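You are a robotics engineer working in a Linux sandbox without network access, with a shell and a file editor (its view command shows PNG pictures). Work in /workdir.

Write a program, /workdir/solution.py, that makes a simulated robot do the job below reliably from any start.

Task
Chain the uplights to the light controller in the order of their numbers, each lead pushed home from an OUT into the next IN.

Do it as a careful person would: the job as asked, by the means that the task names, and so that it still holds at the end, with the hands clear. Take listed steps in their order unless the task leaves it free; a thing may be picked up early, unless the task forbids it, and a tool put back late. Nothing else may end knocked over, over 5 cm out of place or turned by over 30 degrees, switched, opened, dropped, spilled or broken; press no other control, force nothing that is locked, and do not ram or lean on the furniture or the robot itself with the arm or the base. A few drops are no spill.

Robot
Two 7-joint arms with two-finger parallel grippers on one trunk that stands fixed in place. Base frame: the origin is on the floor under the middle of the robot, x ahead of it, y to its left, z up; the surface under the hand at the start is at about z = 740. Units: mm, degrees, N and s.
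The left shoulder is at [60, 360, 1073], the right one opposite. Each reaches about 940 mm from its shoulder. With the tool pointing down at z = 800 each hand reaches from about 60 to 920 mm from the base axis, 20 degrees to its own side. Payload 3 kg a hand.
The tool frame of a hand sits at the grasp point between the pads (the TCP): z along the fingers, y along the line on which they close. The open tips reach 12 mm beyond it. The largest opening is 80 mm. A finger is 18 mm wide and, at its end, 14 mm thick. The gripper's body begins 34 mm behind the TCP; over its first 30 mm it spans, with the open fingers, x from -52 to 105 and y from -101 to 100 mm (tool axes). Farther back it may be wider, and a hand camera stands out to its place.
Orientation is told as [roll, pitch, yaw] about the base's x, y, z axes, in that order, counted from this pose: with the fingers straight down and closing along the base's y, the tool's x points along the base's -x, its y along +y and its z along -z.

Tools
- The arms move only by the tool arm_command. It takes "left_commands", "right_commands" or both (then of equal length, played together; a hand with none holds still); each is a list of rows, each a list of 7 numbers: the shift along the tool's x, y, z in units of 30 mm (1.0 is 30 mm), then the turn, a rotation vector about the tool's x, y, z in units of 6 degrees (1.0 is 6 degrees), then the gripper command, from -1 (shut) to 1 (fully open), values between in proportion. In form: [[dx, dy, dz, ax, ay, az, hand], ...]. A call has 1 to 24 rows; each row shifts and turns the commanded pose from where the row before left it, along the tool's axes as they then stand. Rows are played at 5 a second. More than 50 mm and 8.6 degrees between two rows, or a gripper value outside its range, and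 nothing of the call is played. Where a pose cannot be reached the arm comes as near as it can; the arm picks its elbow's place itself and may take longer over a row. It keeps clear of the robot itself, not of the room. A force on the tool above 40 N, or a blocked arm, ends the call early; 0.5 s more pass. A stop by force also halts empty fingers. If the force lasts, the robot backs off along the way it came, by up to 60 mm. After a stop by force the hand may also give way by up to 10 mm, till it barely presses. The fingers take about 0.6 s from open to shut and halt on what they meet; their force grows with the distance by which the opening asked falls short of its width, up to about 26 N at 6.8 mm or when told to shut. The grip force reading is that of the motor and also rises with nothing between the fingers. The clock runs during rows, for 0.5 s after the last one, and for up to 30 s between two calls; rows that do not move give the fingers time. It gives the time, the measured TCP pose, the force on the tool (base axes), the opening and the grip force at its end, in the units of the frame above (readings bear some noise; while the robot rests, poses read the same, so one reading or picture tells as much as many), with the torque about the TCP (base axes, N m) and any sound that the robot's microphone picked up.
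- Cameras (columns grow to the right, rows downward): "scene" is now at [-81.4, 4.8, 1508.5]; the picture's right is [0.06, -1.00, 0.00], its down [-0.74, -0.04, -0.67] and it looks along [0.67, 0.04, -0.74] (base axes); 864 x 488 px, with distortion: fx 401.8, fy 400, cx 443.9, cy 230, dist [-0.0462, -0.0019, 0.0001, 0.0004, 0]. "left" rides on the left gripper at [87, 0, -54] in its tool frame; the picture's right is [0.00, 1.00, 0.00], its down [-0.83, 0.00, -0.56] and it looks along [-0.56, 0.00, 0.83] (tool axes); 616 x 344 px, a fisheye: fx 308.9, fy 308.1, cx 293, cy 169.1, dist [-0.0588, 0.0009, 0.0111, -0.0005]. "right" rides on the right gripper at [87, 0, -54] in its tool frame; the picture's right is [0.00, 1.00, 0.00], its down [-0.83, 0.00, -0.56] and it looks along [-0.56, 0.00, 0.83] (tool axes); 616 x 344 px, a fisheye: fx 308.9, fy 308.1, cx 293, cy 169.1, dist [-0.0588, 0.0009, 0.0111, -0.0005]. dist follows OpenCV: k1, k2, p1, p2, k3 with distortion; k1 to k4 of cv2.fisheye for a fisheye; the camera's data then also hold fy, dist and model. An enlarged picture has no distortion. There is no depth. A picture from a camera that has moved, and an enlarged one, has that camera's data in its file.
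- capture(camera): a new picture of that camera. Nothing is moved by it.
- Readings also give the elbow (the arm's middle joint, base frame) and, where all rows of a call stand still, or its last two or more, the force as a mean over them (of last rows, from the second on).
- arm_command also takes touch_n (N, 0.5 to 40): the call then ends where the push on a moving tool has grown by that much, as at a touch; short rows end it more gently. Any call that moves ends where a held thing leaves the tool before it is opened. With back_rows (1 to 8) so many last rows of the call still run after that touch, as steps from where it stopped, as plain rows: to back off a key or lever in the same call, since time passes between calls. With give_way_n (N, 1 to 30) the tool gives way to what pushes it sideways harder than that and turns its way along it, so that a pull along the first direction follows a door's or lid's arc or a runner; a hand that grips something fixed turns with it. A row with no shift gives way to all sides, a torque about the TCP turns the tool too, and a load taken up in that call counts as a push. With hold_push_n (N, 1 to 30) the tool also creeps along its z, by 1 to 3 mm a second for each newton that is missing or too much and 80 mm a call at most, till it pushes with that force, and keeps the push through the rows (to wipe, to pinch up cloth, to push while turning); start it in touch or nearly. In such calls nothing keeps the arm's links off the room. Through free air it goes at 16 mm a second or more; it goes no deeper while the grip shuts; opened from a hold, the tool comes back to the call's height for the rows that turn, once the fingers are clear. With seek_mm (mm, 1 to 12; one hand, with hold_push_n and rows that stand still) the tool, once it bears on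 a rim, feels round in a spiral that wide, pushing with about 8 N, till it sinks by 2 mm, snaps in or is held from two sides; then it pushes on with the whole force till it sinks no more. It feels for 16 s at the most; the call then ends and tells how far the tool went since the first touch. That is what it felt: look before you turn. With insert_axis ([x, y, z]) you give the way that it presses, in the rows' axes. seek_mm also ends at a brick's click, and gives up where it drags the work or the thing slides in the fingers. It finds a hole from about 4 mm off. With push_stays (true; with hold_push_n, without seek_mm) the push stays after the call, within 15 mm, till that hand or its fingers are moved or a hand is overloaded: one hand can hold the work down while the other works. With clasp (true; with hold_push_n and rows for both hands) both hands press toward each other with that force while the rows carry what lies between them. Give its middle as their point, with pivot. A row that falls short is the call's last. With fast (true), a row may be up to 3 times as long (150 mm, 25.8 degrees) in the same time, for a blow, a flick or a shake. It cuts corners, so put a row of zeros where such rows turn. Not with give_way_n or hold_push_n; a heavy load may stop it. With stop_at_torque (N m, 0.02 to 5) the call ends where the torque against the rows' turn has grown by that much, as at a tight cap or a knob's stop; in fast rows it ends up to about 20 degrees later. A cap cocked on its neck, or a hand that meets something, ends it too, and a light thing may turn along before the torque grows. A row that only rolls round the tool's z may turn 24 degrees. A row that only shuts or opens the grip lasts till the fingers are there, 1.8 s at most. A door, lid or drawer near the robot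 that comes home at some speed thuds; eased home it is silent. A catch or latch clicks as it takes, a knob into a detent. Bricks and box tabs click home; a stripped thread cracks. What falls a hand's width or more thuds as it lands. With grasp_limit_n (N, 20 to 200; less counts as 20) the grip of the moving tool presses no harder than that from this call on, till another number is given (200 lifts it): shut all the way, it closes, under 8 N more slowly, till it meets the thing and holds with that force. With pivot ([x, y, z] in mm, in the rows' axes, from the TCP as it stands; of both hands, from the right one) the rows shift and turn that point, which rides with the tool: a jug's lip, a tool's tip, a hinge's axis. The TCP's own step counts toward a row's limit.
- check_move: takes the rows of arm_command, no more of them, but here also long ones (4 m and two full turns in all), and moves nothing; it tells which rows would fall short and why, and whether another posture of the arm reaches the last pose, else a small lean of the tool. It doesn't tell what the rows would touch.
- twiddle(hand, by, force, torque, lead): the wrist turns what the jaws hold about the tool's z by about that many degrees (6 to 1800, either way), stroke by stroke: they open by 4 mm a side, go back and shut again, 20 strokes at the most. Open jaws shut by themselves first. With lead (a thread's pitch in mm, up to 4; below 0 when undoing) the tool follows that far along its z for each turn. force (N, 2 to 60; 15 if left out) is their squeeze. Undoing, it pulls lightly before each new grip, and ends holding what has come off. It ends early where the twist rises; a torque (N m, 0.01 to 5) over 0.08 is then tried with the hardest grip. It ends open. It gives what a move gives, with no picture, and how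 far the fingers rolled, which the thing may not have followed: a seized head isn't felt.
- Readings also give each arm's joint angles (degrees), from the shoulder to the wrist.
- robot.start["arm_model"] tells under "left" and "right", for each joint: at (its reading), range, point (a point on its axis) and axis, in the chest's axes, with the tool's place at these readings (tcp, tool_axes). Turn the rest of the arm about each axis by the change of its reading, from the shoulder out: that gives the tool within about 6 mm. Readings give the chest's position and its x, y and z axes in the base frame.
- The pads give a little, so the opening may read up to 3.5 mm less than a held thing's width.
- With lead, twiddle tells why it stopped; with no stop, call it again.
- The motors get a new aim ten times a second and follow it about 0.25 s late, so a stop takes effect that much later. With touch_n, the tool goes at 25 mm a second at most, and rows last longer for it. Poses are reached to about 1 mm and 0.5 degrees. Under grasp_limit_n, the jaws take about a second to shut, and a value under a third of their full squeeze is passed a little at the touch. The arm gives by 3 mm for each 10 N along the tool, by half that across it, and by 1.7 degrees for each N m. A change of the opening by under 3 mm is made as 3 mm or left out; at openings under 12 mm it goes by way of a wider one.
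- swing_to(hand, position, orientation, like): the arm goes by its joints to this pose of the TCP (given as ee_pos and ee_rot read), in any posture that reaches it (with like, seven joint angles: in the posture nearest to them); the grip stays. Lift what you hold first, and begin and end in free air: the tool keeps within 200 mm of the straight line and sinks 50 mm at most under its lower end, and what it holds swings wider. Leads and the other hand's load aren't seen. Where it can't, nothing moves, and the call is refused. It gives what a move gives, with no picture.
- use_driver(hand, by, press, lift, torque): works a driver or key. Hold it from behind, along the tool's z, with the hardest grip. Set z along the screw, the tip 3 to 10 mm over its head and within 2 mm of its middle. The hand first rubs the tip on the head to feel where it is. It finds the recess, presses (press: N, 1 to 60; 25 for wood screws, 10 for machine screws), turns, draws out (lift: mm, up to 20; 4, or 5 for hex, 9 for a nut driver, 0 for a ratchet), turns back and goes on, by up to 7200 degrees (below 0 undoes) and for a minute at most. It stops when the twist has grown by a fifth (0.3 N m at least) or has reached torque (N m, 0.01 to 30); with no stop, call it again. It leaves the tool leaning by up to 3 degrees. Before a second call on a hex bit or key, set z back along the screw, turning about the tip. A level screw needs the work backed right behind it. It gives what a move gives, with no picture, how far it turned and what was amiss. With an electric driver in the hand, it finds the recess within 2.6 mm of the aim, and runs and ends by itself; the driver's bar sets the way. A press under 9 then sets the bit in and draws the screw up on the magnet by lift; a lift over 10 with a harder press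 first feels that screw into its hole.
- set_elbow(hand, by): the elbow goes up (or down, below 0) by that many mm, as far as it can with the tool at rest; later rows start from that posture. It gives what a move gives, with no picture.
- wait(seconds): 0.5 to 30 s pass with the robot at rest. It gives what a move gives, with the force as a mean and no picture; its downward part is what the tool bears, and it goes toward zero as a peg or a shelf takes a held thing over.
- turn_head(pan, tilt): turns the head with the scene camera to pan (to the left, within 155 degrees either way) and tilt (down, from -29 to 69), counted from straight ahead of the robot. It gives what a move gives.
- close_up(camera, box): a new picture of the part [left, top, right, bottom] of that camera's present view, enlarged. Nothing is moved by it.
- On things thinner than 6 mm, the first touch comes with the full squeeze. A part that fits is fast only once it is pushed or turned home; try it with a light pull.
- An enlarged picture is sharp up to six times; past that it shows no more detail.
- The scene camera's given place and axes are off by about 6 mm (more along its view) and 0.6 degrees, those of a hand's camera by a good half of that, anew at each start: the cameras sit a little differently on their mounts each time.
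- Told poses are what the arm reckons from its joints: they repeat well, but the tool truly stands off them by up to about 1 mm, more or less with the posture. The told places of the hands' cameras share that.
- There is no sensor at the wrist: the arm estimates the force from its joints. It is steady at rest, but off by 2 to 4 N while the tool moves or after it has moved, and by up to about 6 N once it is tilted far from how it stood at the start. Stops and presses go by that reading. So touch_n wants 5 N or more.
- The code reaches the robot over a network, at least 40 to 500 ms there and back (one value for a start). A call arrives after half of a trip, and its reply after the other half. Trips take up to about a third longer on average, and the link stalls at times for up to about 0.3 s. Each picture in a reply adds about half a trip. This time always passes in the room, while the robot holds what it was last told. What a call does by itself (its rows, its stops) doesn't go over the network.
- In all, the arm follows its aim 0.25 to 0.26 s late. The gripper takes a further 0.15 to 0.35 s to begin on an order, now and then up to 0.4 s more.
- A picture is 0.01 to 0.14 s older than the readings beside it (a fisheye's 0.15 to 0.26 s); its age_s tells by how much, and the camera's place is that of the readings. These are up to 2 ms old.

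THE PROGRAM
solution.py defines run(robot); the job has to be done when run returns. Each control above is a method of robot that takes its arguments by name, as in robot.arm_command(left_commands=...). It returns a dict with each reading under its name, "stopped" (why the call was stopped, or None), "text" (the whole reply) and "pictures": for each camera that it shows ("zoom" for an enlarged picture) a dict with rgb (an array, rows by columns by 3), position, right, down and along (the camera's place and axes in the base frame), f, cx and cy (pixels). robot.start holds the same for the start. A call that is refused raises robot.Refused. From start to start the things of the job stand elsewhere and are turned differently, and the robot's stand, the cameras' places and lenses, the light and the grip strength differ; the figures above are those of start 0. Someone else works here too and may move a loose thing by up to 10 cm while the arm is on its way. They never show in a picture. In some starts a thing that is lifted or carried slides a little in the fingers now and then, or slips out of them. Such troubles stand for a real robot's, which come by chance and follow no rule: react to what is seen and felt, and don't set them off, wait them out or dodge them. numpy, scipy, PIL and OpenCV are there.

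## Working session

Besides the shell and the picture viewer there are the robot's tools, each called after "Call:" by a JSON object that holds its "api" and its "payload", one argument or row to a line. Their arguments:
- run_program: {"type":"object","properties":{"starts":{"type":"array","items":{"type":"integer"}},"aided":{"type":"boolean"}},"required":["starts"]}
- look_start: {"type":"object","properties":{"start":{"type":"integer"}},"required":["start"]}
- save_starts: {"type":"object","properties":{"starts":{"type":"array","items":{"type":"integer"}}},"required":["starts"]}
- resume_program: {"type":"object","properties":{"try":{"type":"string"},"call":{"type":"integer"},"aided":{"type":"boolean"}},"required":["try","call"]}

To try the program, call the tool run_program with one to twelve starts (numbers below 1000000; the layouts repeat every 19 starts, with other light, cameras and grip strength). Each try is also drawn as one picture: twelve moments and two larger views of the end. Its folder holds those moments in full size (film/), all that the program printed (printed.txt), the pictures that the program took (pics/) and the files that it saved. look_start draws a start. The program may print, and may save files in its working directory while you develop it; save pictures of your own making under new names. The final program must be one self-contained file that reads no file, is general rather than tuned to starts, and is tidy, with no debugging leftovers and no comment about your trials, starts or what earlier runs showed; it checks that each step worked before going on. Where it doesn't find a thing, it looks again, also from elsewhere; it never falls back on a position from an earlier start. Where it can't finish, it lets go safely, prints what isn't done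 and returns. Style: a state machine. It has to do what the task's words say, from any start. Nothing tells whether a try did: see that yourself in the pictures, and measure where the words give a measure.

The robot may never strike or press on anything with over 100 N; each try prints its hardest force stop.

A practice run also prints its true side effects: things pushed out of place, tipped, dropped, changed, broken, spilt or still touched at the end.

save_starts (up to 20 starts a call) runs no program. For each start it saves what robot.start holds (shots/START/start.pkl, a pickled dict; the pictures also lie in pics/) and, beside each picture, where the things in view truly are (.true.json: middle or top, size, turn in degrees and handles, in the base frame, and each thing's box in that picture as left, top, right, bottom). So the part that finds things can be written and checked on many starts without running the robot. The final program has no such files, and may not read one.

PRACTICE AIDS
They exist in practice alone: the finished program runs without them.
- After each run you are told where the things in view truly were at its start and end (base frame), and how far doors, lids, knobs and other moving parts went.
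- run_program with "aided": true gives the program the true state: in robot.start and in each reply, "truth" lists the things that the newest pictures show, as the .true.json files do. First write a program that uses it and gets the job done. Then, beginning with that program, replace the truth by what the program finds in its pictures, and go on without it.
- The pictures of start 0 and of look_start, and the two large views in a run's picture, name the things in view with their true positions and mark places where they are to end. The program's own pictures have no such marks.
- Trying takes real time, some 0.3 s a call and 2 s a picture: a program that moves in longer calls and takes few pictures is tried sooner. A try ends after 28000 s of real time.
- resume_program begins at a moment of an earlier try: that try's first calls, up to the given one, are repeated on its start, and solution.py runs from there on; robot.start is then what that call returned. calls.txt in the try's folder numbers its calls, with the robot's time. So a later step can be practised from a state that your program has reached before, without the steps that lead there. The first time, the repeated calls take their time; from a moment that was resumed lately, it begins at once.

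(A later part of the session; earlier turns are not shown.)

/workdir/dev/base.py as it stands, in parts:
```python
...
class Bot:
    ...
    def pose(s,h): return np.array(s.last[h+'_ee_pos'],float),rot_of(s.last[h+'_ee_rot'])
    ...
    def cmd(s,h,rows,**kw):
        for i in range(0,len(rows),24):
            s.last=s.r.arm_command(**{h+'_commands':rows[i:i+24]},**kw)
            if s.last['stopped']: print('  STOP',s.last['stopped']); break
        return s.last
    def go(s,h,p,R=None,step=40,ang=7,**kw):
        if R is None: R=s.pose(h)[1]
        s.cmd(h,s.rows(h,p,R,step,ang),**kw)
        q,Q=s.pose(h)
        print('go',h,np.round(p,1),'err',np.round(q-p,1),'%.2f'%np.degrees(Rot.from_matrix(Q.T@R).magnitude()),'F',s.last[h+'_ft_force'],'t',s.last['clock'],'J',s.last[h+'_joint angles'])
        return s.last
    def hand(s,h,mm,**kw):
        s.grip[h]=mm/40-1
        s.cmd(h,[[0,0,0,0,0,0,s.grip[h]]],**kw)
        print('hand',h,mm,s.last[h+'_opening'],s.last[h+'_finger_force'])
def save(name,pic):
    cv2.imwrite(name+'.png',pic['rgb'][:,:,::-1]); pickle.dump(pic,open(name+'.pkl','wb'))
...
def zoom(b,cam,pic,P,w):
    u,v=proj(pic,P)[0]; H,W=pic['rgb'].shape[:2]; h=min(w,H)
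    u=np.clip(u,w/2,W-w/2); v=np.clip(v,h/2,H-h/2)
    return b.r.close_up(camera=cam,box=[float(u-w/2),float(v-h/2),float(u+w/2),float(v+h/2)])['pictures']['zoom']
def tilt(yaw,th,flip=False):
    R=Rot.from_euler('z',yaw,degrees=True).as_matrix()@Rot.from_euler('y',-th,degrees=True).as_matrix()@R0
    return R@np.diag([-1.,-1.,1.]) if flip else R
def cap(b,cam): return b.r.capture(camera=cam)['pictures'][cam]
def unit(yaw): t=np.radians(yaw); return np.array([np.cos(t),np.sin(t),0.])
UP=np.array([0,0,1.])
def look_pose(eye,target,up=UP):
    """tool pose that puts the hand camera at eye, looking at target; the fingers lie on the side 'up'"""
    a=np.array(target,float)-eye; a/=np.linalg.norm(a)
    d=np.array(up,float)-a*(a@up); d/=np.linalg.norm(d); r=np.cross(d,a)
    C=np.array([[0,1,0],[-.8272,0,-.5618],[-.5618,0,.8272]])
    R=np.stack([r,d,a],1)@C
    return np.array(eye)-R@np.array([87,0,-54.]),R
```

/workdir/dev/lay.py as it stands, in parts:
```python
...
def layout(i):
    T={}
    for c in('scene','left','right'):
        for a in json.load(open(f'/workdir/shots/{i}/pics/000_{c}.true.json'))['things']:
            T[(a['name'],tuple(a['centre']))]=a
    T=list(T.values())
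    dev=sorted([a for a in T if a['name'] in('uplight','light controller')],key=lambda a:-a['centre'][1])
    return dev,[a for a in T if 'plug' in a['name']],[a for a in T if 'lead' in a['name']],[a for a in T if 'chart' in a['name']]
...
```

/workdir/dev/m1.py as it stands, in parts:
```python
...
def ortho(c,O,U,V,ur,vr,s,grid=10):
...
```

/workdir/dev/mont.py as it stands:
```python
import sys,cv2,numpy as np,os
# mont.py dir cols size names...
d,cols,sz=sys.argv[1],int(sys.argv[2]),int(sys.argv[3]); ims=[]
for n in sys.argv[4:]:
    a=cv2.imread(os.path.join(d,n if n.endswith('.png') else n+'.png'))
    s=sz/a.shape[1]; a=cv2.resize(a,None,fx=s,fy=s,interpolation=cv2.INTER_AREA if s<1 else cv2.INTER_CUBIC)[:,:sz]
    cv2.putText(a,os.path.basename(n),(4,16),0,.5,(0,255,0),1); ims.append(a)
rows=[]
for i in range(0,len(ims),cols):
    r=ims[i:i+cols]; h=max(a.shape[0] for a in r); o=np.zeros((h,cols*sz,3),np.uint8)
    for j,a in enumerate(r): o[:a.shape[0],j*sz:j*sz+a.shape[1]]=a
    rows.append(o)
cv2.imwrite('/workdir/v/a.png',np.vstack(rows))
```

```bash
cd /workdir; grep -E "^(go|hand|  STOP|right_(ft|op|fin)|sound)" runs/004_start0/printed.txt | cut -c1-170; python3 dev/mont.py runs/004_start0 4 460 a0 a1 a2 a3 a2z a3z a4z a5z
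```

```text
go left [ 450  350 1050] err [-0.2 -0.5 -0.5] 0.17 F [-1.1, -1.1, -1.1] t 1.9 J [4.2, -26.4, -2.6, 148.8, -1.2, 57.5, 2.5]
hand right 36 35.8 0.0
go right [553.1 -67.2 815.5] err [ 0.6 -1.2  0.4] 0.14 F [1.9, 0.8, 1.9] t 6.6 J [54.8, 33.4, -31.2, 133.6, -42.0, -17.8, 53.1]
go right [571.5 -59.4 755.5] err [-0.4  0.   1.1] 0.41 F [2.1, -0.3, 6.6] t 8.5 J [54.0, 45.7, -29.9, 126.3, -36.5, -23.0, 52.9]
hand right 0 13.7 26.5
right_ft_force: [2.2, -2.3, 7.4]
right_ft_torque: [-0.1, 0.3, 0.28]
right_opening: 13.7
right_finger_force: 26.5
go right [534.7 -75.1 805.5] err [-0.8  1.9 -1.8] 0.26 F [0.7, 0.4, 0.7] t 11.7 J [59.6, 35.1, -34.4, 137.3, -36.4, -22.1, 50.5]
go right [563.1 -92.9 798. ] err [0.1 0.3 0.9] 0.53 F [1.0, -0.7, 0.7] t 14.0 J [70.0, 38.5, -40.2, 134.4, -16.5, -7.6, 63.5]
go left [592.9  62.  988.7] err [ 0.3 -0.1  0.3] 0.48 F [0.2, -0.2, -1.5] t 17.9 J [29.7, 12.4, -7.0, 119.6, 52.7, 46.1, -104.5]
go left [592.9  62.  888.7] err [ 0.3 -0.8  0.7] 0.63 F [-1.9, -2.0, 2.5] t 19.1 J [29.2, 22.9, -5.1, 119.5, 64.6, 39.3, -117.9]
```

View /workdir/v/a.png

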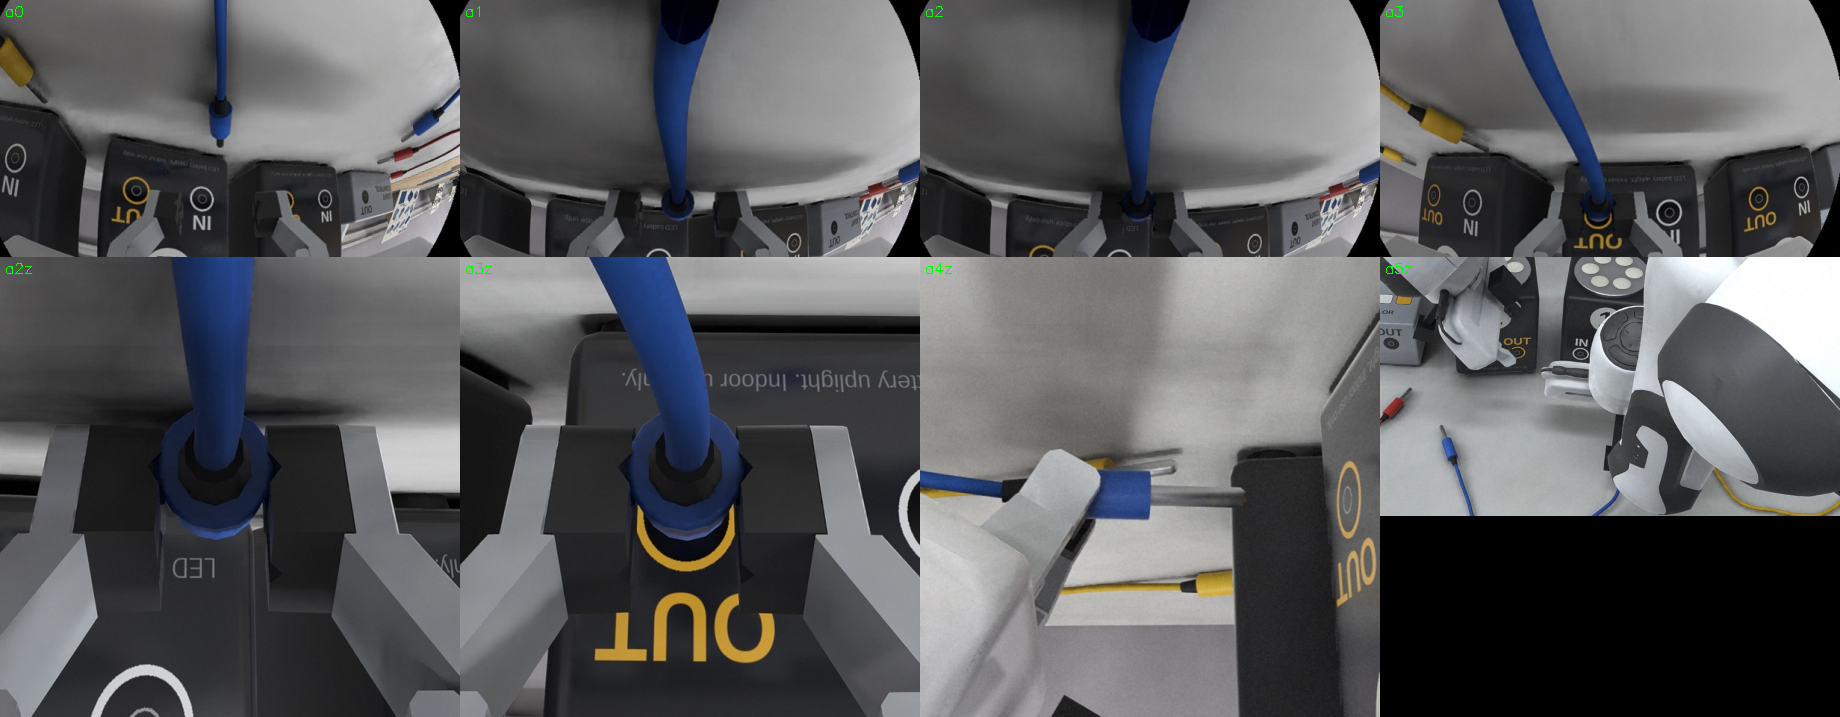

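```bash
cd /workdir; cat >> dev/base.py <<'EOF'
_log=open('log.txt','w')
def print(*a):
    _log.write(' '.join(str(x) for x in a)+'\n'); _log.flush()
def extra(r): return [l for l in r['text'].split('\n') if not l.startswith(('left_','right_','chest','head','clock','left joints','right joints'))]
def tr(r,name,near): 
    c=[a for a in r.get('truth',[]) if a['name']==name]
    if not c: return None
    a=min(c,key=lambda a:np.linalg.norm(np.array(a['centre'])-near)); return a['centre'],a['yaw'],a['tilt']
EOF
cat > dev/e3.py <<'EOF'
def run(robot):
    b=Bot(robot); b.grip['right']=-1
    n=unit(-6); S=np.array([718,-78,790])-62.5*n-31*unit(84)
    R=tilt(-6,30)
    b.go('right',S-62*n+7*UP,R,step=15)
    for d in np.arange(60,20,-2):
        p,Q=b.pose('right')
        r=b.cmd('right',[[*(Q.T@n*2/30),0,0,0,-1]]+[[0,0,0,0,0,0,-1]]*2)
        p,Q=b.pose('right'); F=np.array(r['right_ft_force'])
        print(d,'at %.1f %.1f %.1f'%((S-p)@n,(p-S)@unit(84),p[2]),'F %.1f'%(F@n),F,r['right_opening'],tr(r,'blue plug',S),tr(r,'uplight',S+62*n),extra(r))
        if d%8==4 or d==22:
            c=cap(b,'left'); save('b%d'%d,zoom(b,'left',c,S-20*n+20*UP,200))
        if F@n<-30: break
EOF
cat dev/base.py dev/e3.py > solution.py
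```

```text
(no output)
```

Call:
{"api": "resume_program", "payload": {
  "try": "004_start0",
  "call": 20,
  "aided": true
}}

```text
start 0: the program ran to its end; ended at 46 s after 33 calls; force stops 0; side effects: up blue lead b is still touched; up is still touched; picture: runs/005_start0/film.png
truly, at the start (base frame, mm): red lead middle [510.0, 377.0, 743.0]; red plug middle [670.0, 415.0, 747.0], turned -116.0 degrees; red plug middle [577.0, 227.0, 747.0], turned -116.0 degrees; blue lead middle [432.0, -5.0, 743.0]; blue plug middle [507.0, 141.0, 747.0], turned -67.0 degrees; blue plug middle [589.0, -52.0, 747.0], turned -67.0 degrees; yellow lead middle [487.0, -342.0, 743.0]; yellow plug middle [567.0, -198.0, 747.0], turned -69.0 degrees; yellow plug middle [644.0, -393.0, 747.0], turned -69.0 degrees; uplight middle [691.0, -236.0, 819.0], turned -84.0 degrees; uplight middle [713.0, 92.0, 819.0], turned -83.0 degrees; uplight middle [718.0, -78.0, 819.0], turned -96.0 degrees; light controller middle [732.0, 290.0, 785.0], turned -90.0 degrees
truly, at the end (base frame, mm): red lead middle [510.0, 377.0, 743.0]; red plug middle [670.0, 415.0, 747.0], turned -116.0 degrees; red plug middle [577.0, 227.0, 747.0], turned -116.0 degrees; blue lead middle [458.0, -11.0, 754.0]; blue plug middle [507.0, 142.0, 748.0], turned -67.0 degrees; blue plug middle [637.0, -102.0, 789.0], turned -96.0 degrees; yellow lead middle [487.0, -342.0, 743.0]; yellow plug middle [567.0, -198.0, 747.0], turned -69.0 degrees; yellow plug middle [644.0, -393.0, 747.0], turned -69.0 degrees; uplight middle [721.0, -78.0, 819.0], turned -94.0 degrees; uplight middle [713.0, 92.0, 819.0], turned -83.0 degrees; uplight middle [691.0, -236.0, 819.0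], turned -84.0 degrees; light controller middle [732.0, 290.0, 785.0], turned -90.0 degrees; wiring chart middle [923.0, 302.0, 873.0], turned -92.0 degrees
```

```bash
cd /workdir; cat runs/005_start0/log.txt | cut -c1-220; python3 dev/mont.py runs/005_start0 3 460 b52 b36 b22
```

```text
go right [590.9 -95.8 797. ] err [ 0.8 -0.2 -0.3] 0.20 F [2.4, -1.5, 1.9] t 20.7 J [63.6, 39.6, -36.5, 129.9, -17.0, -6.4, 61.9]
60 at 59.7 -0.0 796.9 F 2.1 [ 1.9 -2.2  2.9] 13.7 ([613.0, -99.0, 788.0], -96.0, 90) ([718.0, -78.0, 819.0], -96.0, 0) []
58 at 57.8 -0.1 796.6 F 0.9 [ 0.7 -2.2  1.1] 13.7 ([615.0, -99.0, 788.0], -96.0, 90) ([718.0, -78.0, 819.0], -96.0, 0) []
56 at 56.2 0.1 797.0 F 1.7 [ 1.4 -2.6  2.3] 13.7 ([617.0, -99.0, 788.0], -96.0, 90) ([718.0, -78.0, 819.0], -96.0, 0) []
54 at 54.3 0.3 797.4 F 0.1 [0.2 0.7 4.2] 13.7 ([619.0, -99.0, 789.0], -96.0, 92) ([718.0, -78.0, 819.0], -96.0, 0) []
52 at 52.4 0.1 796.5 F 1.1 [1.2 0.5 3.9] 13.7 ([621.0, -99.0, 788.0], -96.0, 93) ([718.0, -78.0, 819.0], -96.0, 0) []
50 at 50.4 0.1 796.7 F 0.3 [0.5 2.2 2. ] 13.7 ([622.0, -100.0, 789.0], -96.0, 93) ([718.0, -78.0, 819.0], -96.0, 0) []
48 at 48.9 0.4 796.7 F 1.0 [1.2 1.4 2.2] 13.7 ([624.0, -100.0, 789.0], -96.0, 93) ([718.0, -78.0, 819.0], -96.0, 0) []
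46 at 47.9 0.1 796.7 F -2.4 [-2.3  0.9  1.8] 13.7 ([625.0, -100.0, 788.0], -96.0, 93) ([718.0, -78.0, 819.0], -96.0, 0) []
44 at 46.8 0.4 796.3 F -6.0 [-5.9  1.6  3.2] 13.7 ([626.0, -100.0, 788.0], -96.0, 93) ([718.0, -78.0, 819.0], -96.0, 0) []
42 at 46.2 0.4 796.5 F -10.1 [-10.1   0.2   3.5] 13.7 ([627.0, -100.0, 788.0], -96.0, 93) ([718.0, -78.0, 819.0], -96.0, 0) []
40 at 45.3 0.5 796.6 F -12.9 [-13.   -0.6   5.2] 13.7 ([628.0, -100.0, 789.0], -96.0, 93) ([718.0, -78.0, 819.0], -96.0, 0) []
38 at 40.3 0.1 797.5 F -5.7 [-5.6  1.6  7.1] 13.7 ([632.0, -101.0, 789.0], -96.0, 92) ([718.0, -78.0, 819.0], -96.0, 0) []
36 at 39.8 0.1 797.6 F -9.6 [-9.5  1.5  8. ] 13.7 ([633.0, -101.0, 789.0], -96.0, 92) ([718.0, -78.0, 819.0], -96.0, 0) []
34 at 39.8 0.2 797.6 F -16.6 [-16.6   0.4   9.1] 13.7 ([633.0, -101.0, 789.0], -96.0, 92) ([718.0, -78.0, 819.0], -96.0, 0) []
32 at 39.8 0.2 797.6 F -19.1 [-19.1   1.2   9.4] 13.7 ([633.0, -101.0, 789.0], -96.0, 92) ([718.0, -78.0, 819.0], -96.0, 0) []
30 at 39.6 0.5 797.4 F -24.1 [-24.2   0.4  10.3] 13.7 ([633.0, -100.0, 789.0], -96.0, 92) ([718.0, -78.0, 819.0], -96.0, 0) []
28 at 38.0 0.3 797.2 F -26.6 [-26.9  -1.7   7.7] 13.7 ([633.0, -101.0, 789.0], -96.0, 92) ([718.0, -78.0, 819.0], -95.0, 0) []
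26 at 35.4 0.1 797.0 F -24.2 [-24.4  -0.7   9.8] 13.7 ([634.0, -101.0, 789.0], -96.0, 92) ([719.0, -78.0, 819.0], -95.0, 0) []
24 at 33.0 -0.4 796.9 F -23.9 [-24.   -0.1   9.2] 13.7 ([635.0, -102.0, 789.0], -96.0, 92) ([720.0, -78.0, 819.0], -95.0, 0) []
22 at 30.4 -0.4 796.9 F -19.9 [-20.1  -0.9   5.6] 13.8 ([637.0, -102.0, 789.0], -96.0, 92) ([721.0, -78.0, 819.0], -94.0, 0) []
```

View /workdir/v/a.png

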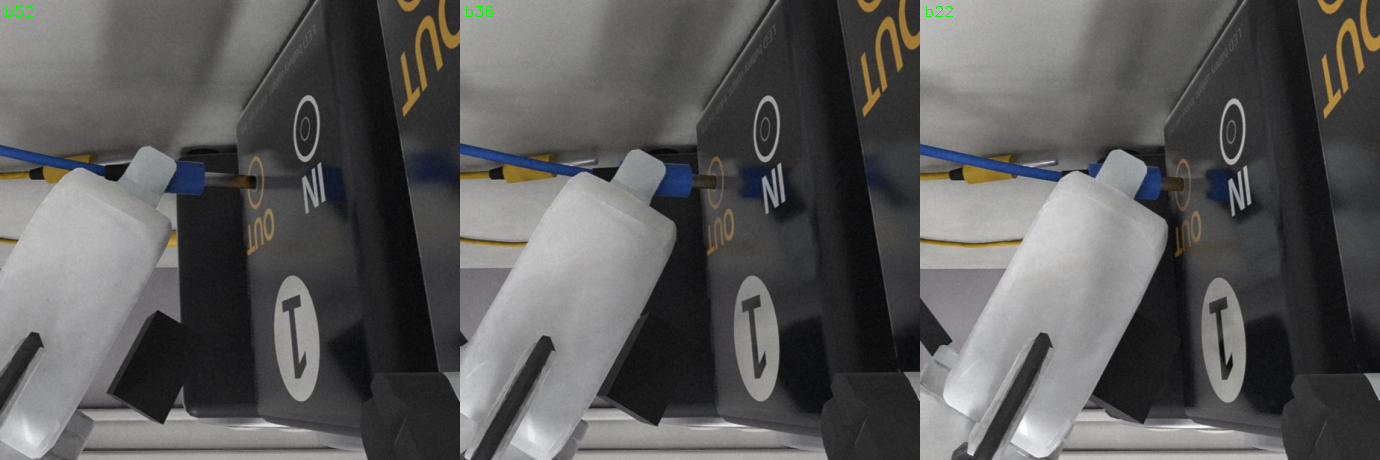

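```bash
cd /workdir; cat > dev/e3.py <<'EOF'
def run(robot):
    b=Bot(robot); b.grip['right']=-1
    n=unit(-6); S=np.array([718,-78,790])-62.5*n-31*unit(84)
    R=tilt(-6,30)
    b.go('right',S-62*n+8.8*UP,R,step=15)
    keys=set(b.last)
    for d in np.arange(60,28,-2):
        p,Q=b.pose('right')
        r=b.cmd('right',[[*(Q.T@n*2/30),0,0,0,-1]]+[[0,0,0,0,0,0,-1]]*2)
        p,Q=b.pose('right'); F=np.array(r['right_ft_force'])
        print(d,'at %.1f %.1f %.1f'%((S-p)@n,(p-S)@unit(84),p[2]),'F %.1f'%(F@n),F,tr(r,'blue plug',S),tr(r,'uplight',S+62*n),extra(r),set(r)-keys)
        if d in(38,): print(r['text'])
        if F@n<-19: break
    b.hand('right',34); print(extra(b.last))
    p,Q=b.pose('right')
    r=b.go('right',p-15*n+80*UP,R,step=15); print(tr(r,'blue plug',S),extra(r))
    c=cap(b,'left'); save('b1',zoom(b,'left',c,S-20*n,120))
    c=cap(b,'right'); save('b2',zoom(b,'right',c,S-20*n,120))
    b.last=robot.wait(seconds=10); c=cap(b,'left'); save('b3',zoom(b,'left',c,S-20*n,120))
EOF
cat dev/base.py dev/e3.py > solution.py
```

```text
(no output)
```

Call:
{"api": "resume_program", "payload": {
  "try": "004_start0",
  "call": 20,
  "aided": true
}}

```text
start 0: the program ran to its end; ended at 55 s after 26 calls; force stops 0; side effects: up is still touched; picture: runs/006_start0/film.png
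truly, at the start (base frame, mm): red lead middle [510.0, 377.0, 743.0]; red plug middle [670.0, 415.0, 747.0], turned -116.0 degrees; red plug middle [577.0, 227.0, 747.0], turned -116.0 degrees; blue lead middle [432.0, -5.0, 743.0]; blue plug middle [507.0, 141.0, 747.0], turned -67.0 degrees; blue plug middle [589.0, -52.0, 747.0], turned -67.0 degrees; yellow lead middle [487.0, -342.0, 743.0]; yellow plug middle [567.0, -198.0, 747.0], turned -69.0 degrees; yellow plug middle [644.0, -393.0, 747.0], turned -69.0 degrees; uplight middle [691.0, -236.0, 819.0], turned -84.0 degrees; uplight middle [713.0, 92.0, 819.0], turned -83.0 degrees; uplight middle [718.0, -78.0, 819.0], turned -96.0 degrees; light controller middle [732.0, 290.0, 785.0], turned -90.0 degrees
truly, at the end (base frame, mm): red lead middle [510.0, 377.0, 743.0]; red plug middle [670.0, 415.0, 747.0], turned -116.0 degrees; red plug middle [577.0, 227.0, 747.0], turned -116.0 degrees; blue lead middle [459.0, -11.0, 755.0]; blue plug middle [507.0, 142.0, 748.0], turned -67.0 degrees; blue plug middle [638.0, -101.0, 790.0], turned -96.0 degrees; yellow lead middle [487.0, -342.0, 743.0]; yellow plug middle [567.0, -198.0, 747.0], turned -69.0 degrees; yellow plug middle [644.0, -393.0, 747.0], turned -69.0 degrees; uplight middle [718.0, -78.0, 819.0], turned -96.0 degrees; uplight middle [713.0, 92.0, 819.0], turned -83.0 degrees; uplight middle [691.0, -236.0, 819.0], turned -84.0 degrees; light controller middle [732.0, 290.0, 785.0], turned -90.0 degrees; wiring chart middle [923.0, 302.0, 873.0], turned -92.0 degrees
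```

```bash
cd /workdir; cat runs/006_start0/log.txt | cut -c1-220; python3 dev/mont.py runs/006_start0 3 460 b1 b2 b3
```

```text
go right [590.9 -95.8 798.8] err [ 0.4  0.1 -0.3] 0.20 F [1.4, -1.9, 0.6] t 20.8 J [63.8, 39.3, -36.6, 130.1, -17.1, -6.3, 61.9]
60 at 59.7 0.1 798.6 F 2.2 [ 2.2 -0.5  2.1] ([613.0, -99.0, 790.0], -96.0, 90) ([718.0, -78.0, 819.0], -96.0, 0) [] {'left_mean force', 'right_mean force'}
58 at 57.9 0.2 798.5 F 1.2 [ 1.1 -0.6  1.2] ([615.0, -99.0, 790.0], -96.0, 90) ([718.0, -78.0, 819.0], -96.0, 0) [] {'left_mean force', 'right_mean force'}
56 at 55.7 -0.4 798.2 F 0.1 [ 0.  -1.   1.2] ([617.0, -100.0, 790.0], -96.0, 90) ([718.0, -78.0, 819.0], -96.0, 0) [] {'left_mean force', 'right_mean force'}
54 at 53.8 0.4 798.6 F 1.2 [ 1.1 -0.6  2.4] ([619.0, -99.0, 790.0], -96.0, 90) ([718.0, -78.0, 819.0], -96.0, 0) [] {'left_mean force', 'right_mean force'}
52 at 52.0 0.3 798.8 F 1.6 [1.8 1.8 0.6] ([621.0, -99.0, 790.0], -96.0, 90) ([718.0, -78.0, 819.0], -96.0, 0) [] {'left_mean force', 'right_mean force'}
50 at 50.2 0.3 798.7 F 1.2 [1.2 0.3 1.7] ([623.0, -100.0, 790.0], -96.0, 90) ([718.0, -78.0, 819.0], -96.0, 0) [] {'left_mean force', 'right_mean force'}
48 at 48.4 0.3 798.8 F 1.8 [2.1 2.5 1.5] ([625.0, -100.0, 790.0], -96.0, 90) ([718.0, -78.0, 819.0], -96.0, 0) [] {'left_mean force', 'right_mean force'}
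46 at 47.3 0.6 798.6 F -0.4 [-0.3  1.4  2.6] ([626.0, -100.0, 790.0], -96.0, 90) ([718.0, -78.0, 819.0], -96.0, 0) [] {'left_mean force', 'right_mean force'}
44 at 45.8 0.3 798.8 F -4.6 [-4.5  1.   3. ] ([627.0, -100.0, 790.0], -96.0, 90) ([718.0, -78.0, 819.0], -96.0, 0) [] {'left_mean force', 'right_mean force'}
42 at 43.3 0.5 798.6 F -1.7 [-1.5  2.2  3.2] ([630.0, -100.0, 790.0], -96.0, 90) ([718.0, -78.0, 819.0], -96.0, 0) [] {'left_mean force', 'right_mean force'}
40 at 41.4 0.6 798.8 F -1.0 [-0.9  0.7  4.8] ([632.0, -100.0, 790.0], -96.0, 90) ([718.0, -78.0, 819.0], -96.0, 0) [] {'left_mean force', 'right_mean force'}
38 at 39.7 0.4 798.3 F -4.3 [-4.3  0.1  5.7] ([633.0, -100.0, 790.0], -96.0, 90) ([718.0, -78.0, 819.0], -96.0, 0) [] {'left_mean force', 'right_mean force'}
clock: 34.9
left_ee_pos: [593.1, 61.8, 889.1]
left_ee_rot: [0.6, -37.0, -90.2]
left_ft_force: [-0.7, -2.4, 1.5]
left_mean force: [-0.7, -2.46, 1.55]
left_ft_torque: [-0.01, -0.13, -0.04]
left_opening: 79.7
left_finger_force: 0.0
left_joint angles: [29.2, 22.9, -5.1, 119.6, 64.5, 39.2, -117.8]
left_elbow: [237.2, 269.0, 1332.0]
right_ee_pos: [613.2, -97.8, 798.3]
right_ee_rot: [0.2, -30.1, -6.0]
right_ft_force: [-4.3, 0.1, 5.7]
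right_mean force: [-4.36, 0.17, 5.74]
right_ft_torque: [0.12, 0.14, 0.47]
right_opening: 13.7
right_finger_force: 25.6
right_joint angles: [59.4, 40.2, -34.0, 126.4, -17.5, -4.9, 60.3]
right_elbow: [229.9, -162.9, 1270.0]
right joints allow a turn about the tool's z of: [130.0, -310.0]
chest position: [-0.2, 0.1, 1073.0]
chest axes: [[1.0, 0.0, 0.0002], [0.0, 1.0, 0.0], [-0.0002, 0.0, 1.0]]
head pan, tilt: [3.3, 48.0]
36 at 39.0 0.4 798.7 F -6.1 [-6.1  0.1  4.7] ([634.0, -100.0, 790.0], -96.0, 90) ([718.0, -78.0, 819.0], -96.0, 0) [] {'left_mean force', 'right_mean force'}
34 at 38.1 0.6 798.7 F -9.6 [-9.7 -0.3  2.1] ([635.0, -101.0, 790.0], -96.0, 90) ([718.0, -78.0, 819.0], -96.0, 0) [] {'left_mean force', 'right_mean force'}
32 at 37.6 0.5 798.7 F -12.6 [-12.6   1.1   1.3] ([635.0, -101.0, 790.0], -96.0, 90) ([718.0, -78.0, 819.0], -96.0, 0) [] {'left_mean force', 'right_mean force'}
30 at 34.2 0.4 798.4 F -10.1 [-10.1   1.    3.3] ([638.0, -101.0, 790.0], -96.0, 91) ([718.0, -78.0, 819.0], -96.0, 0) [] {'left_mean force', 'right_mean force'}
hand right 34 33.7 0.0
[]
go right [603.6 -96.8 878.5] err [ 2.6 -1.2 -0.4] 0.98 F [2.6, -0.6, 2.6] t 43.2 J [66.2, 28.1, -40.7, 131.0, -19.2, 2.5, 58.7]
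([638.0, -101.0, 790.0], -96.0, 91) []
```

View /workdir/v/a.png

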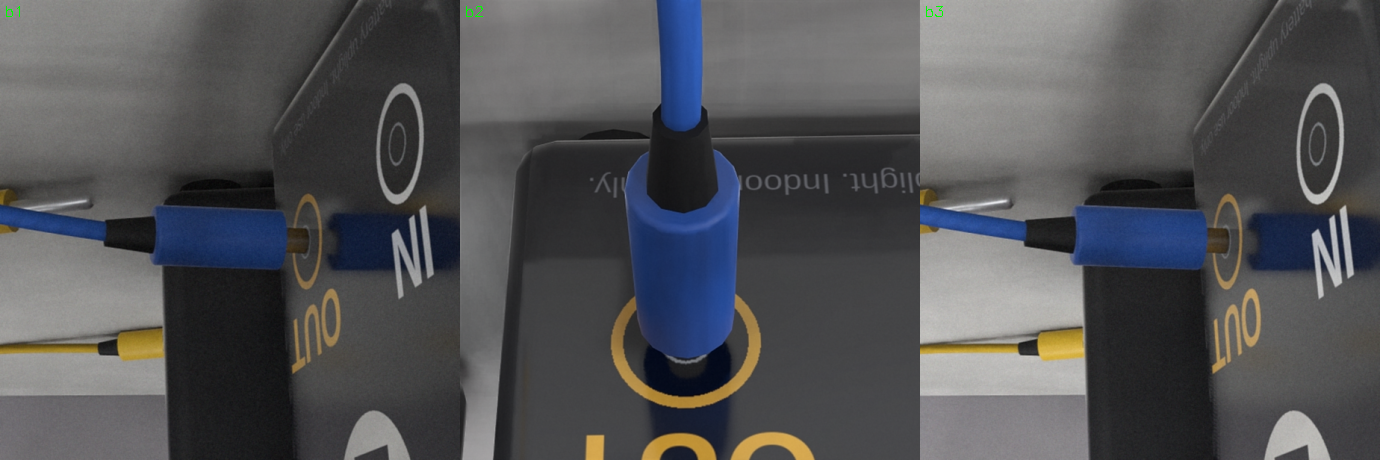

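```bash
cd /workdir; cat runs/006_start0/calls.txt | tr '\n' ';'; cat > dev/e3.py <<'EOF'
def run(robot):
    b=Bot(robot); b.grip['right']=-1
    n=unit(-6); S=np.array([718,-78,790])-62.5*n-31*unit(84)
    keys=set(b.last)|{'left_mean force', 'right_mean force'}
    for d in np.arange(29,15,-1):
        p,Q=b.pose('right')
        r=b.cmd('right',[[*(Q.T@n*1/30),0,0,0,-1]]+[[0,0,0,0,0,0,-1]]*2)
        p,Q=b.pose('right'); F=np.array(r['right_ft_force'])
        print(d,'at %.1f %.1f %.1f'%((S-p)@n,(p-S)@unit(84),p[2]),'F %.1f'%(F@n),F,tr(r,'blue plug',S),tr(r,'uplight',S+62*n),extra(r),set(r)-keys)
        if F@n<-23: break
    p,Q=b.pose('right')
    r=b.cmd('right',[[*(Q.T@n*-4/30),0,0,0,-1]])
    b.hand('right',34); print(extra(b.last))
    p,Q=b.pose('right')
    r=b.go('right',p-15*n+80*UP,Q,step=15); print(tr(r,'blue plug',S),extra(r))
    c=cap(b,'left'); save('b1',zoom(b,'left',c,S-20*n,120))
    c=cap(b,'right'); save('b2',zoom(b,'right',c,S-20*n,120))
    b.go('left',b.pose('left')[0]+[-50,0,100])
EOF
cat dev/base.py dev/e3.py > solution.py
```

```text
1 1.9 s arm_command;2 3.2 s arm_command;3 6.6 s arm_command;4 6.7 s capture;5 6.8 s close_up;6 8.5 s arm_command;7 8.6 s capture;8 9.8 s arm_command;9 9.9 s capture;10 10.0 s close_up;11 11.7 s arm_command;12 14.0 s arm_command;13 14.1 s capture;14 14.5 s close_up;15 17.9 s arm_command;16 19.1 s arm_command;17 19.2 s capture;18 19.3 s close_up;19 19.5 s capture;20 19.7 s close_up;21 20.8 s arm_command;22 21.9 s arm_command;23 23.1 s arm_command;24 24.3 s arm_command;25 25.5 s arm_command;26 26.7 s arm_command;27 27.9 s arm_command;28 29.1 s arm_command;29 30.2 s arm_command;30 31.4 s arm_command;31 32.6 s arm_command;32 33.7 s arm_command;33 34.9 s arm_command;34 36.1 s arm_command;35 37.3 s arm_command;36 38.4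 s arm_command;37 39.6 s arm_command;38 41.4 s arm_command;39 43.2 s arm_command;40 43.3 s capture;41 43.4 s close_up;42 43.6 s capture;43 43.7 s close_up;44 54.4 s wait;45 54.5 s capture;46 54.6 s close_up;
```

Call:
{"api": "resume_program", "payload": {
  "try": "006_start0",
  "call": 37,
  "aided": true
}}

```text
start 0: the program ran to its end; ended at 63 s after 22 calls; force stops 0; side effects: none; picture: runs/007_start0/film.png
truly, at the start (base frame, mm): red lead middle [510.0, 377.0, 743.0]; red plug middle [670.0, 415.0, 747.0], turned -116.0 degrees; red plug middle [577.0, 227.0, 747.0], turned -116.0 degrees; blue lead middle [432.0, -5.0, 743.0]; blue plug middle [507.0, 141.0, 747.0], turned -67.0 degrees; blue plug middle [589.0, -52.0, 747.0], turned -67.0 degrees; yellow lead middle [487.0, -342.0, 743.0]; yellow plug middle [567.0, -198.0, 747.0], turned -69.0 degrees; yellow plug middle [644.0, -393.0, 747.0], turned -69.0 degrees; uplight middle [691.0, -236.0, 819.0], turned -84.0 degrees; uplight middle [713.0, 92.0, 819.0], turned -83.0 degrees; uplight middle [718.0, -78.0, 819.0], turned -96.0 degrees; light controller middle [732.0, 290.0, 785.0], turned -90.0 degrees
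truly, at the end (base frame, mm): red lead middle [510.0, 377.0, 743.0]; red plug middle [670.0, 415.0, 747.0], turned -116.0 degrees; red plug middle [577.0, 227.0, 747.0], turned -116.0 degrees; blue lead middle [465.0, -14.0, 755.0]; blue plug middle [507.0, 142.0, 748.0], turned -65.0 degrees; blue plug middle [647.0, -102.0, 790.0], turned -96.0 degrees; yellow lead middle [487.0, -342.0, 743.0]; yellow plug middle [567.0, -198.0, 747.0], turned -69.0 degrees; yellow plug middle [644.0, -393.0, 747.0], turned -69.0 degrees; uplight middle [719.0, -78.0, 819.0], turned -95.0 degrees; uplight middle [691.0, -236.0, 819.0], turned -84.0 degrees; uplight middle [713.0, 92.0, 819.0], turned -83.0 degrees; light controller middle [732.0, 290.0, 785.0], turned -90.0 degrees
```

```bash
cd /workdir; cat runs/007_start0/log.txt | cut -c1-220; python3 dev/mont.py runs/007_start0 2 460 b1 b2
```

```text
29 at 34.3 0.4 798.6 F -10.0 [-9.9  1.   3.3] ([638.0, -101.0, 790.0], -96.0, 91) ([718.0, -78.0, 819.0], -96.0, 0) [] set()
28 at 31.9 0.8 798.3 F -9.9 [-9.9  0.5  2.4] ([641.0, -101.0, 790.0], -96.0, 91) ([718.0, -78.0, 819.0], -96.0, 0) [] set()
27 at 31.9 0.8 798.3 F -10.0 [-10.    0.5   2.5] ([641.0, -101.0, 790.0], -96.0, 91) ([718.0, -78.0, 819.0], -96.0, 0) [] set()
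26 at 30.1 0.5 798.4 F -7.6 [-7.5  0.9  3.1] ([642.0, -101.0, 790.0], -96.0, 91) ([718.0, -78.0, 819.0], -96.0, 0) [] set()
25 at 28.8 0.6 798.4 F -9.9 [-9.8  1.   3.2] ([644.0, -102.0, 790.0], -96.0, 91) ([718.0, -78.0, 819.0], -96.0, 0) [] set()
24 at 27.3 0.5 798.4 F -6.8 [-6.7  1.4  4.5] ([645.0, -102.0, 790.0], -96.0, 91) ([718.0, -78.0, 819.0], -95.0, 0) ['heard: snap'] {'heard'}
23 at 27.0 0.6 798.5 F -8.7 [-8.8 -0.1  5.9] ([646.0, -102.0, 790.0], -96.0, 91) ([718.0, -78.0, 819.0], -95.0, 0) [] set()
22 at 27.0 0.5 798.5 F -11.9 [-11.9   0.7   6.2] ([646.0, -102.0, 790.0], -96.0, 91) ([718.0, -78.0, 819.0], -95.0, 0) [] set()
21 at 27.0 0.5 798.5 F -14.9 [-14.9   0.4   6.8] ([646.0, -102.0, 790.0], -96.0, 91) ([718.0, -78.0, 819.0], -95.0, 0) [] set()
20 at 26.9 0.5 798.5 F -17.5 [-17.6  -0.2   7.4] ([646.0, -102.0, 790.0], -96.0, 91) ([718.0, -78.0, 819.0], -95.0, 0) [] set()
19 at 26.9 0.5 798.6 F -20.3 [-20.5  -0.7   8.1] ([646.0, -102.0, 790.0], -96.0, 91) ([718.0, -78.0, 819.0], -95.0, 0) [] set()
18 at 26.0 0.5 798.5 F -19.6 [-19.5   1.6   6.6] ([646.0, -102.0, 790.0], -96.0, 91) ([718.0, -78.0, 819.0], -95.0, 0) [] set()
17 at 25.4 0.3 798.4 F -21.9 [-21.9   1.3   5.5] ([646.0, -102.0, 790.0], -96.0, 91) ([718.0, -78.0, 819.0], -95.0, 0) [] set()
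16 at 24.5 -0.1 798.2 F -21.8 [-22.   -0.6   6.4] ([647.0, -102.0, 790.0], -96.0, 91) ([719.0, -78.0, 819.0], -95.0, 0) [] set()
hand right 34 33.7 0.0
[]
go right [613.2 -98.4 878.3] err [ 4.  -0.2 -0.5] 0.75 F [3.4, -0.7, 3.4] t 60.8 J [61.9, 28.1, -37.1, 128.9, -19.3, 3.9, 56.8]
([647.0, -102.0, 790.0], -96.0, 91) []
go left [542.9  62.1 989.1] err [ 0.5 -0.4  0.1] 0.25 F [-2.4, 0.2, -1.0] t 62.7 J [31.3, 5.3, -5.4, 129.5, 55.6, 41.4, -105.8]
```

View /workdir/v/a.png

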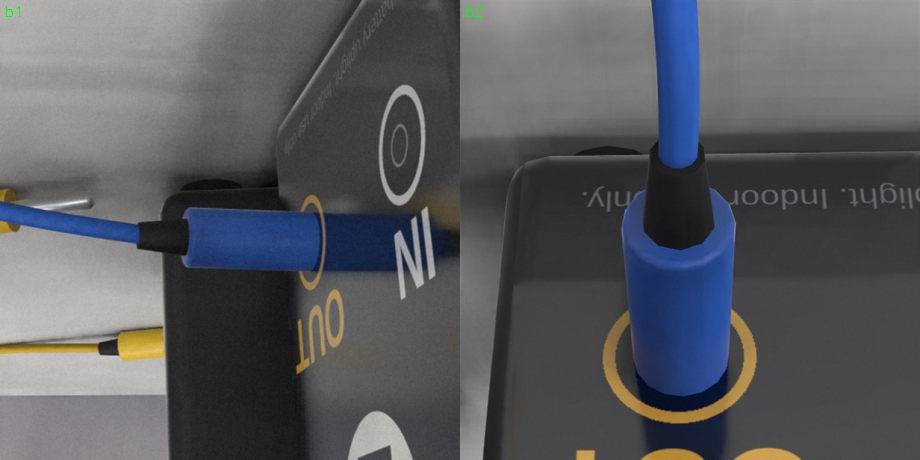

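```bash
cd /workdir
cat > dev/e4.py <<'EOF'
def run(robot):
    b=Bot(robot)
    b.go('right',[430,-420,1080],tilt(0,0))
    k=0
    for T,views in (([652,85,825],[(20,0,270),(35,-35,280),(35,30,280),(60,0,300),(45,0,400),(80,10,350)]),
                    ([690,290,810],[(25,0,260),(40,-35,280),(40,30,280),(65,0,280),(85,0,300)]),
                    ([577,227,747],[(85,-26,190),(55,-26,200),(55,-70,220)])):
        T=np.array(T,float)
        for el,az,d in views:
            eye=T-d*np.cos(np.radians(el))*unit(az)+d*np.sin(np.radians(el))*UP
            e,Q=look_pose(eye,T)
            p,_=b.pose('left')
            b.go('left',e,Q)
            c=cap(b,'left'); z=zoom(b,'left',c,T,220 if T[2]>750 else 150); z['tool']=b.pose('left'); c['tool']=z['tool']; save('c%d'%k,z); save('f%d'%k,c); k+=1
    b.go('left',[430,420,1080],tilt(0,0))
    b.last=robot.turn_head(pan=0,tilt=45)
    c=cap(b,'scene'); save('s0',c)
    save('s1',zoom(b,'scene',c,[680,200,800],240));save('s2',zoom(b,'scene',c,[680,-200,800],240))
    print(b.last['text'])
EOF
cat dev/base.py dev/e4.py > solution.py
```

```text
(no output)
```

Call:
{"api": "run_program", "payload": {
  "starts": [0]
}}

```text
start 0: the program ran to its end; ended at 40 s after 48 calls; force stops 0; side effects: none; picture: runs/008_start0/film.png
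truly, at the start (base frame, mm): red lead middle [510.0, 377.0, 743.0]; red plug middle [670.0, 415.0, 747.0], turned -116.0 degrees; red plug middle [577.0, 227.0, 747.0], turned -116.0 degrees; blue lead middle [432.0, -5.0, 743.0]; blue plug middle [507.0, 141.0, 747.0], turned -67.0 degrees; blue plug middle [589.0, -52.0, 747.0], turned -67.0 degrees; yellow lead middle [487.0, -342.0, 743.0]; yellow plug middle [567.0, -198.0, 747.0], turned -69.0 degrees; yellow plug middle [644.0, -393.0, 747.0], turned -69.0 degrees; uplight middle [691.0, -236.0, 819.0], turned -84.0 degrees; uplight middle [713.0, 92.0, 819.0], turned -83.0 degrees; uplight middle [718.0, -78.0, 819.0], turned -96.0 degrees; light controller middle [732.0, 290.0, 785.0], turned -90.0 degrees
truly, at the end (base frame, mm): red lead middle [510.0, 377.0, 743.0]; red plug middle [670.0, 415.0, 747.0], turned -116.0 degrees; red plug middle [577.0, 227.0, 747.0], turned -116.0 degrees; blue lead middle [432.0, -5.0, 743.0]; blue plug middle [507.0, 141.0, 747.0], turned -67.0 degrees; blue plug middle [589.0, -52.0, 747.0], turned -67.0 degrees; yellow lead middle [487.0, -342.0, 743.0]; yellow plug middle [567.0, -198.0, 747.0], turned -69.0 degrees; yellow plug middle [644.0, -393.0, 747.0], turned -69.0 degrees; uplight middle [691.0, -236.0, 819.0], turned -84.0 degrees; light controller middle [732.0, 290.0, 785.0], turned -90.0 degrees
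```

```bash
cd /workdir; grep -c . runs/008_start0/log.txt; grep STOP runs/008_start0/log.txt; python3 dev/mont.py runs/008_start0 5 330 c0 c1 c2 c3 c4 c5 c6 c7 c8 c9 c10 c11 c12 c13 s0
```

```text
36
```

View /workdir/v/a.png

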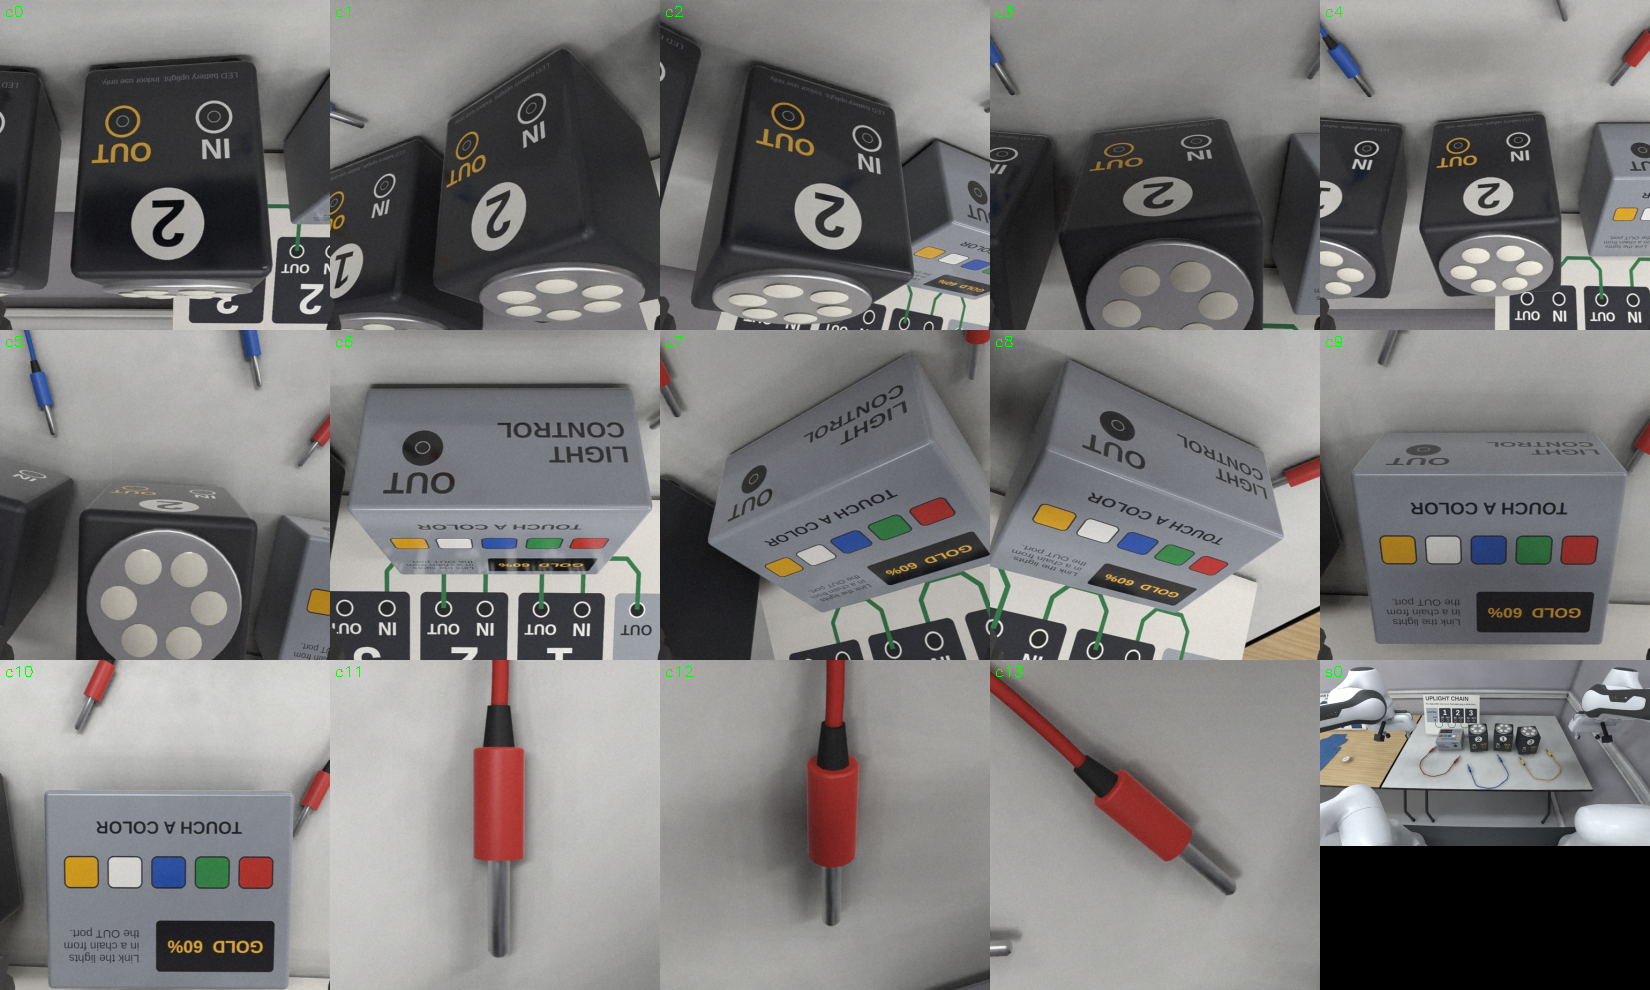

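```bash
cd /workdir; cat > dev/m2.py <<'EOF'
__name__='x'
exec(open('dev/m1.py').read())
L=lambda n:pickle.load(open(f'runs/008_start0/{n}.pkl','rb'))
n=unit(7); r=-unit(97)
a=ortho(L('c0'),np.array([713,92,740])-60*n,r,[0,0,-1],(-70,70),(-165,10),3.4,10)
b=ortho(L('c10'),[732,290,830],[0,-1,0],[-1,0,0],(-95,95),(-85,90),3.4,10)
c=ortho(L('c5'),[713,92,899],r,-n,(-70,70),(-85,90),3.4,10)
t=-26
d=ortho(L('c11'),[577,227,747.5],unit(t+90),unit(t),(-15,15),(-43.75,43.75),6.8,5)
cv2.imwrite('v/a.png',np.hstack([x[:590] for x in(a,b,c,d)]))
EOF
python3 dev/m2.py
```

```text
(no output)
```

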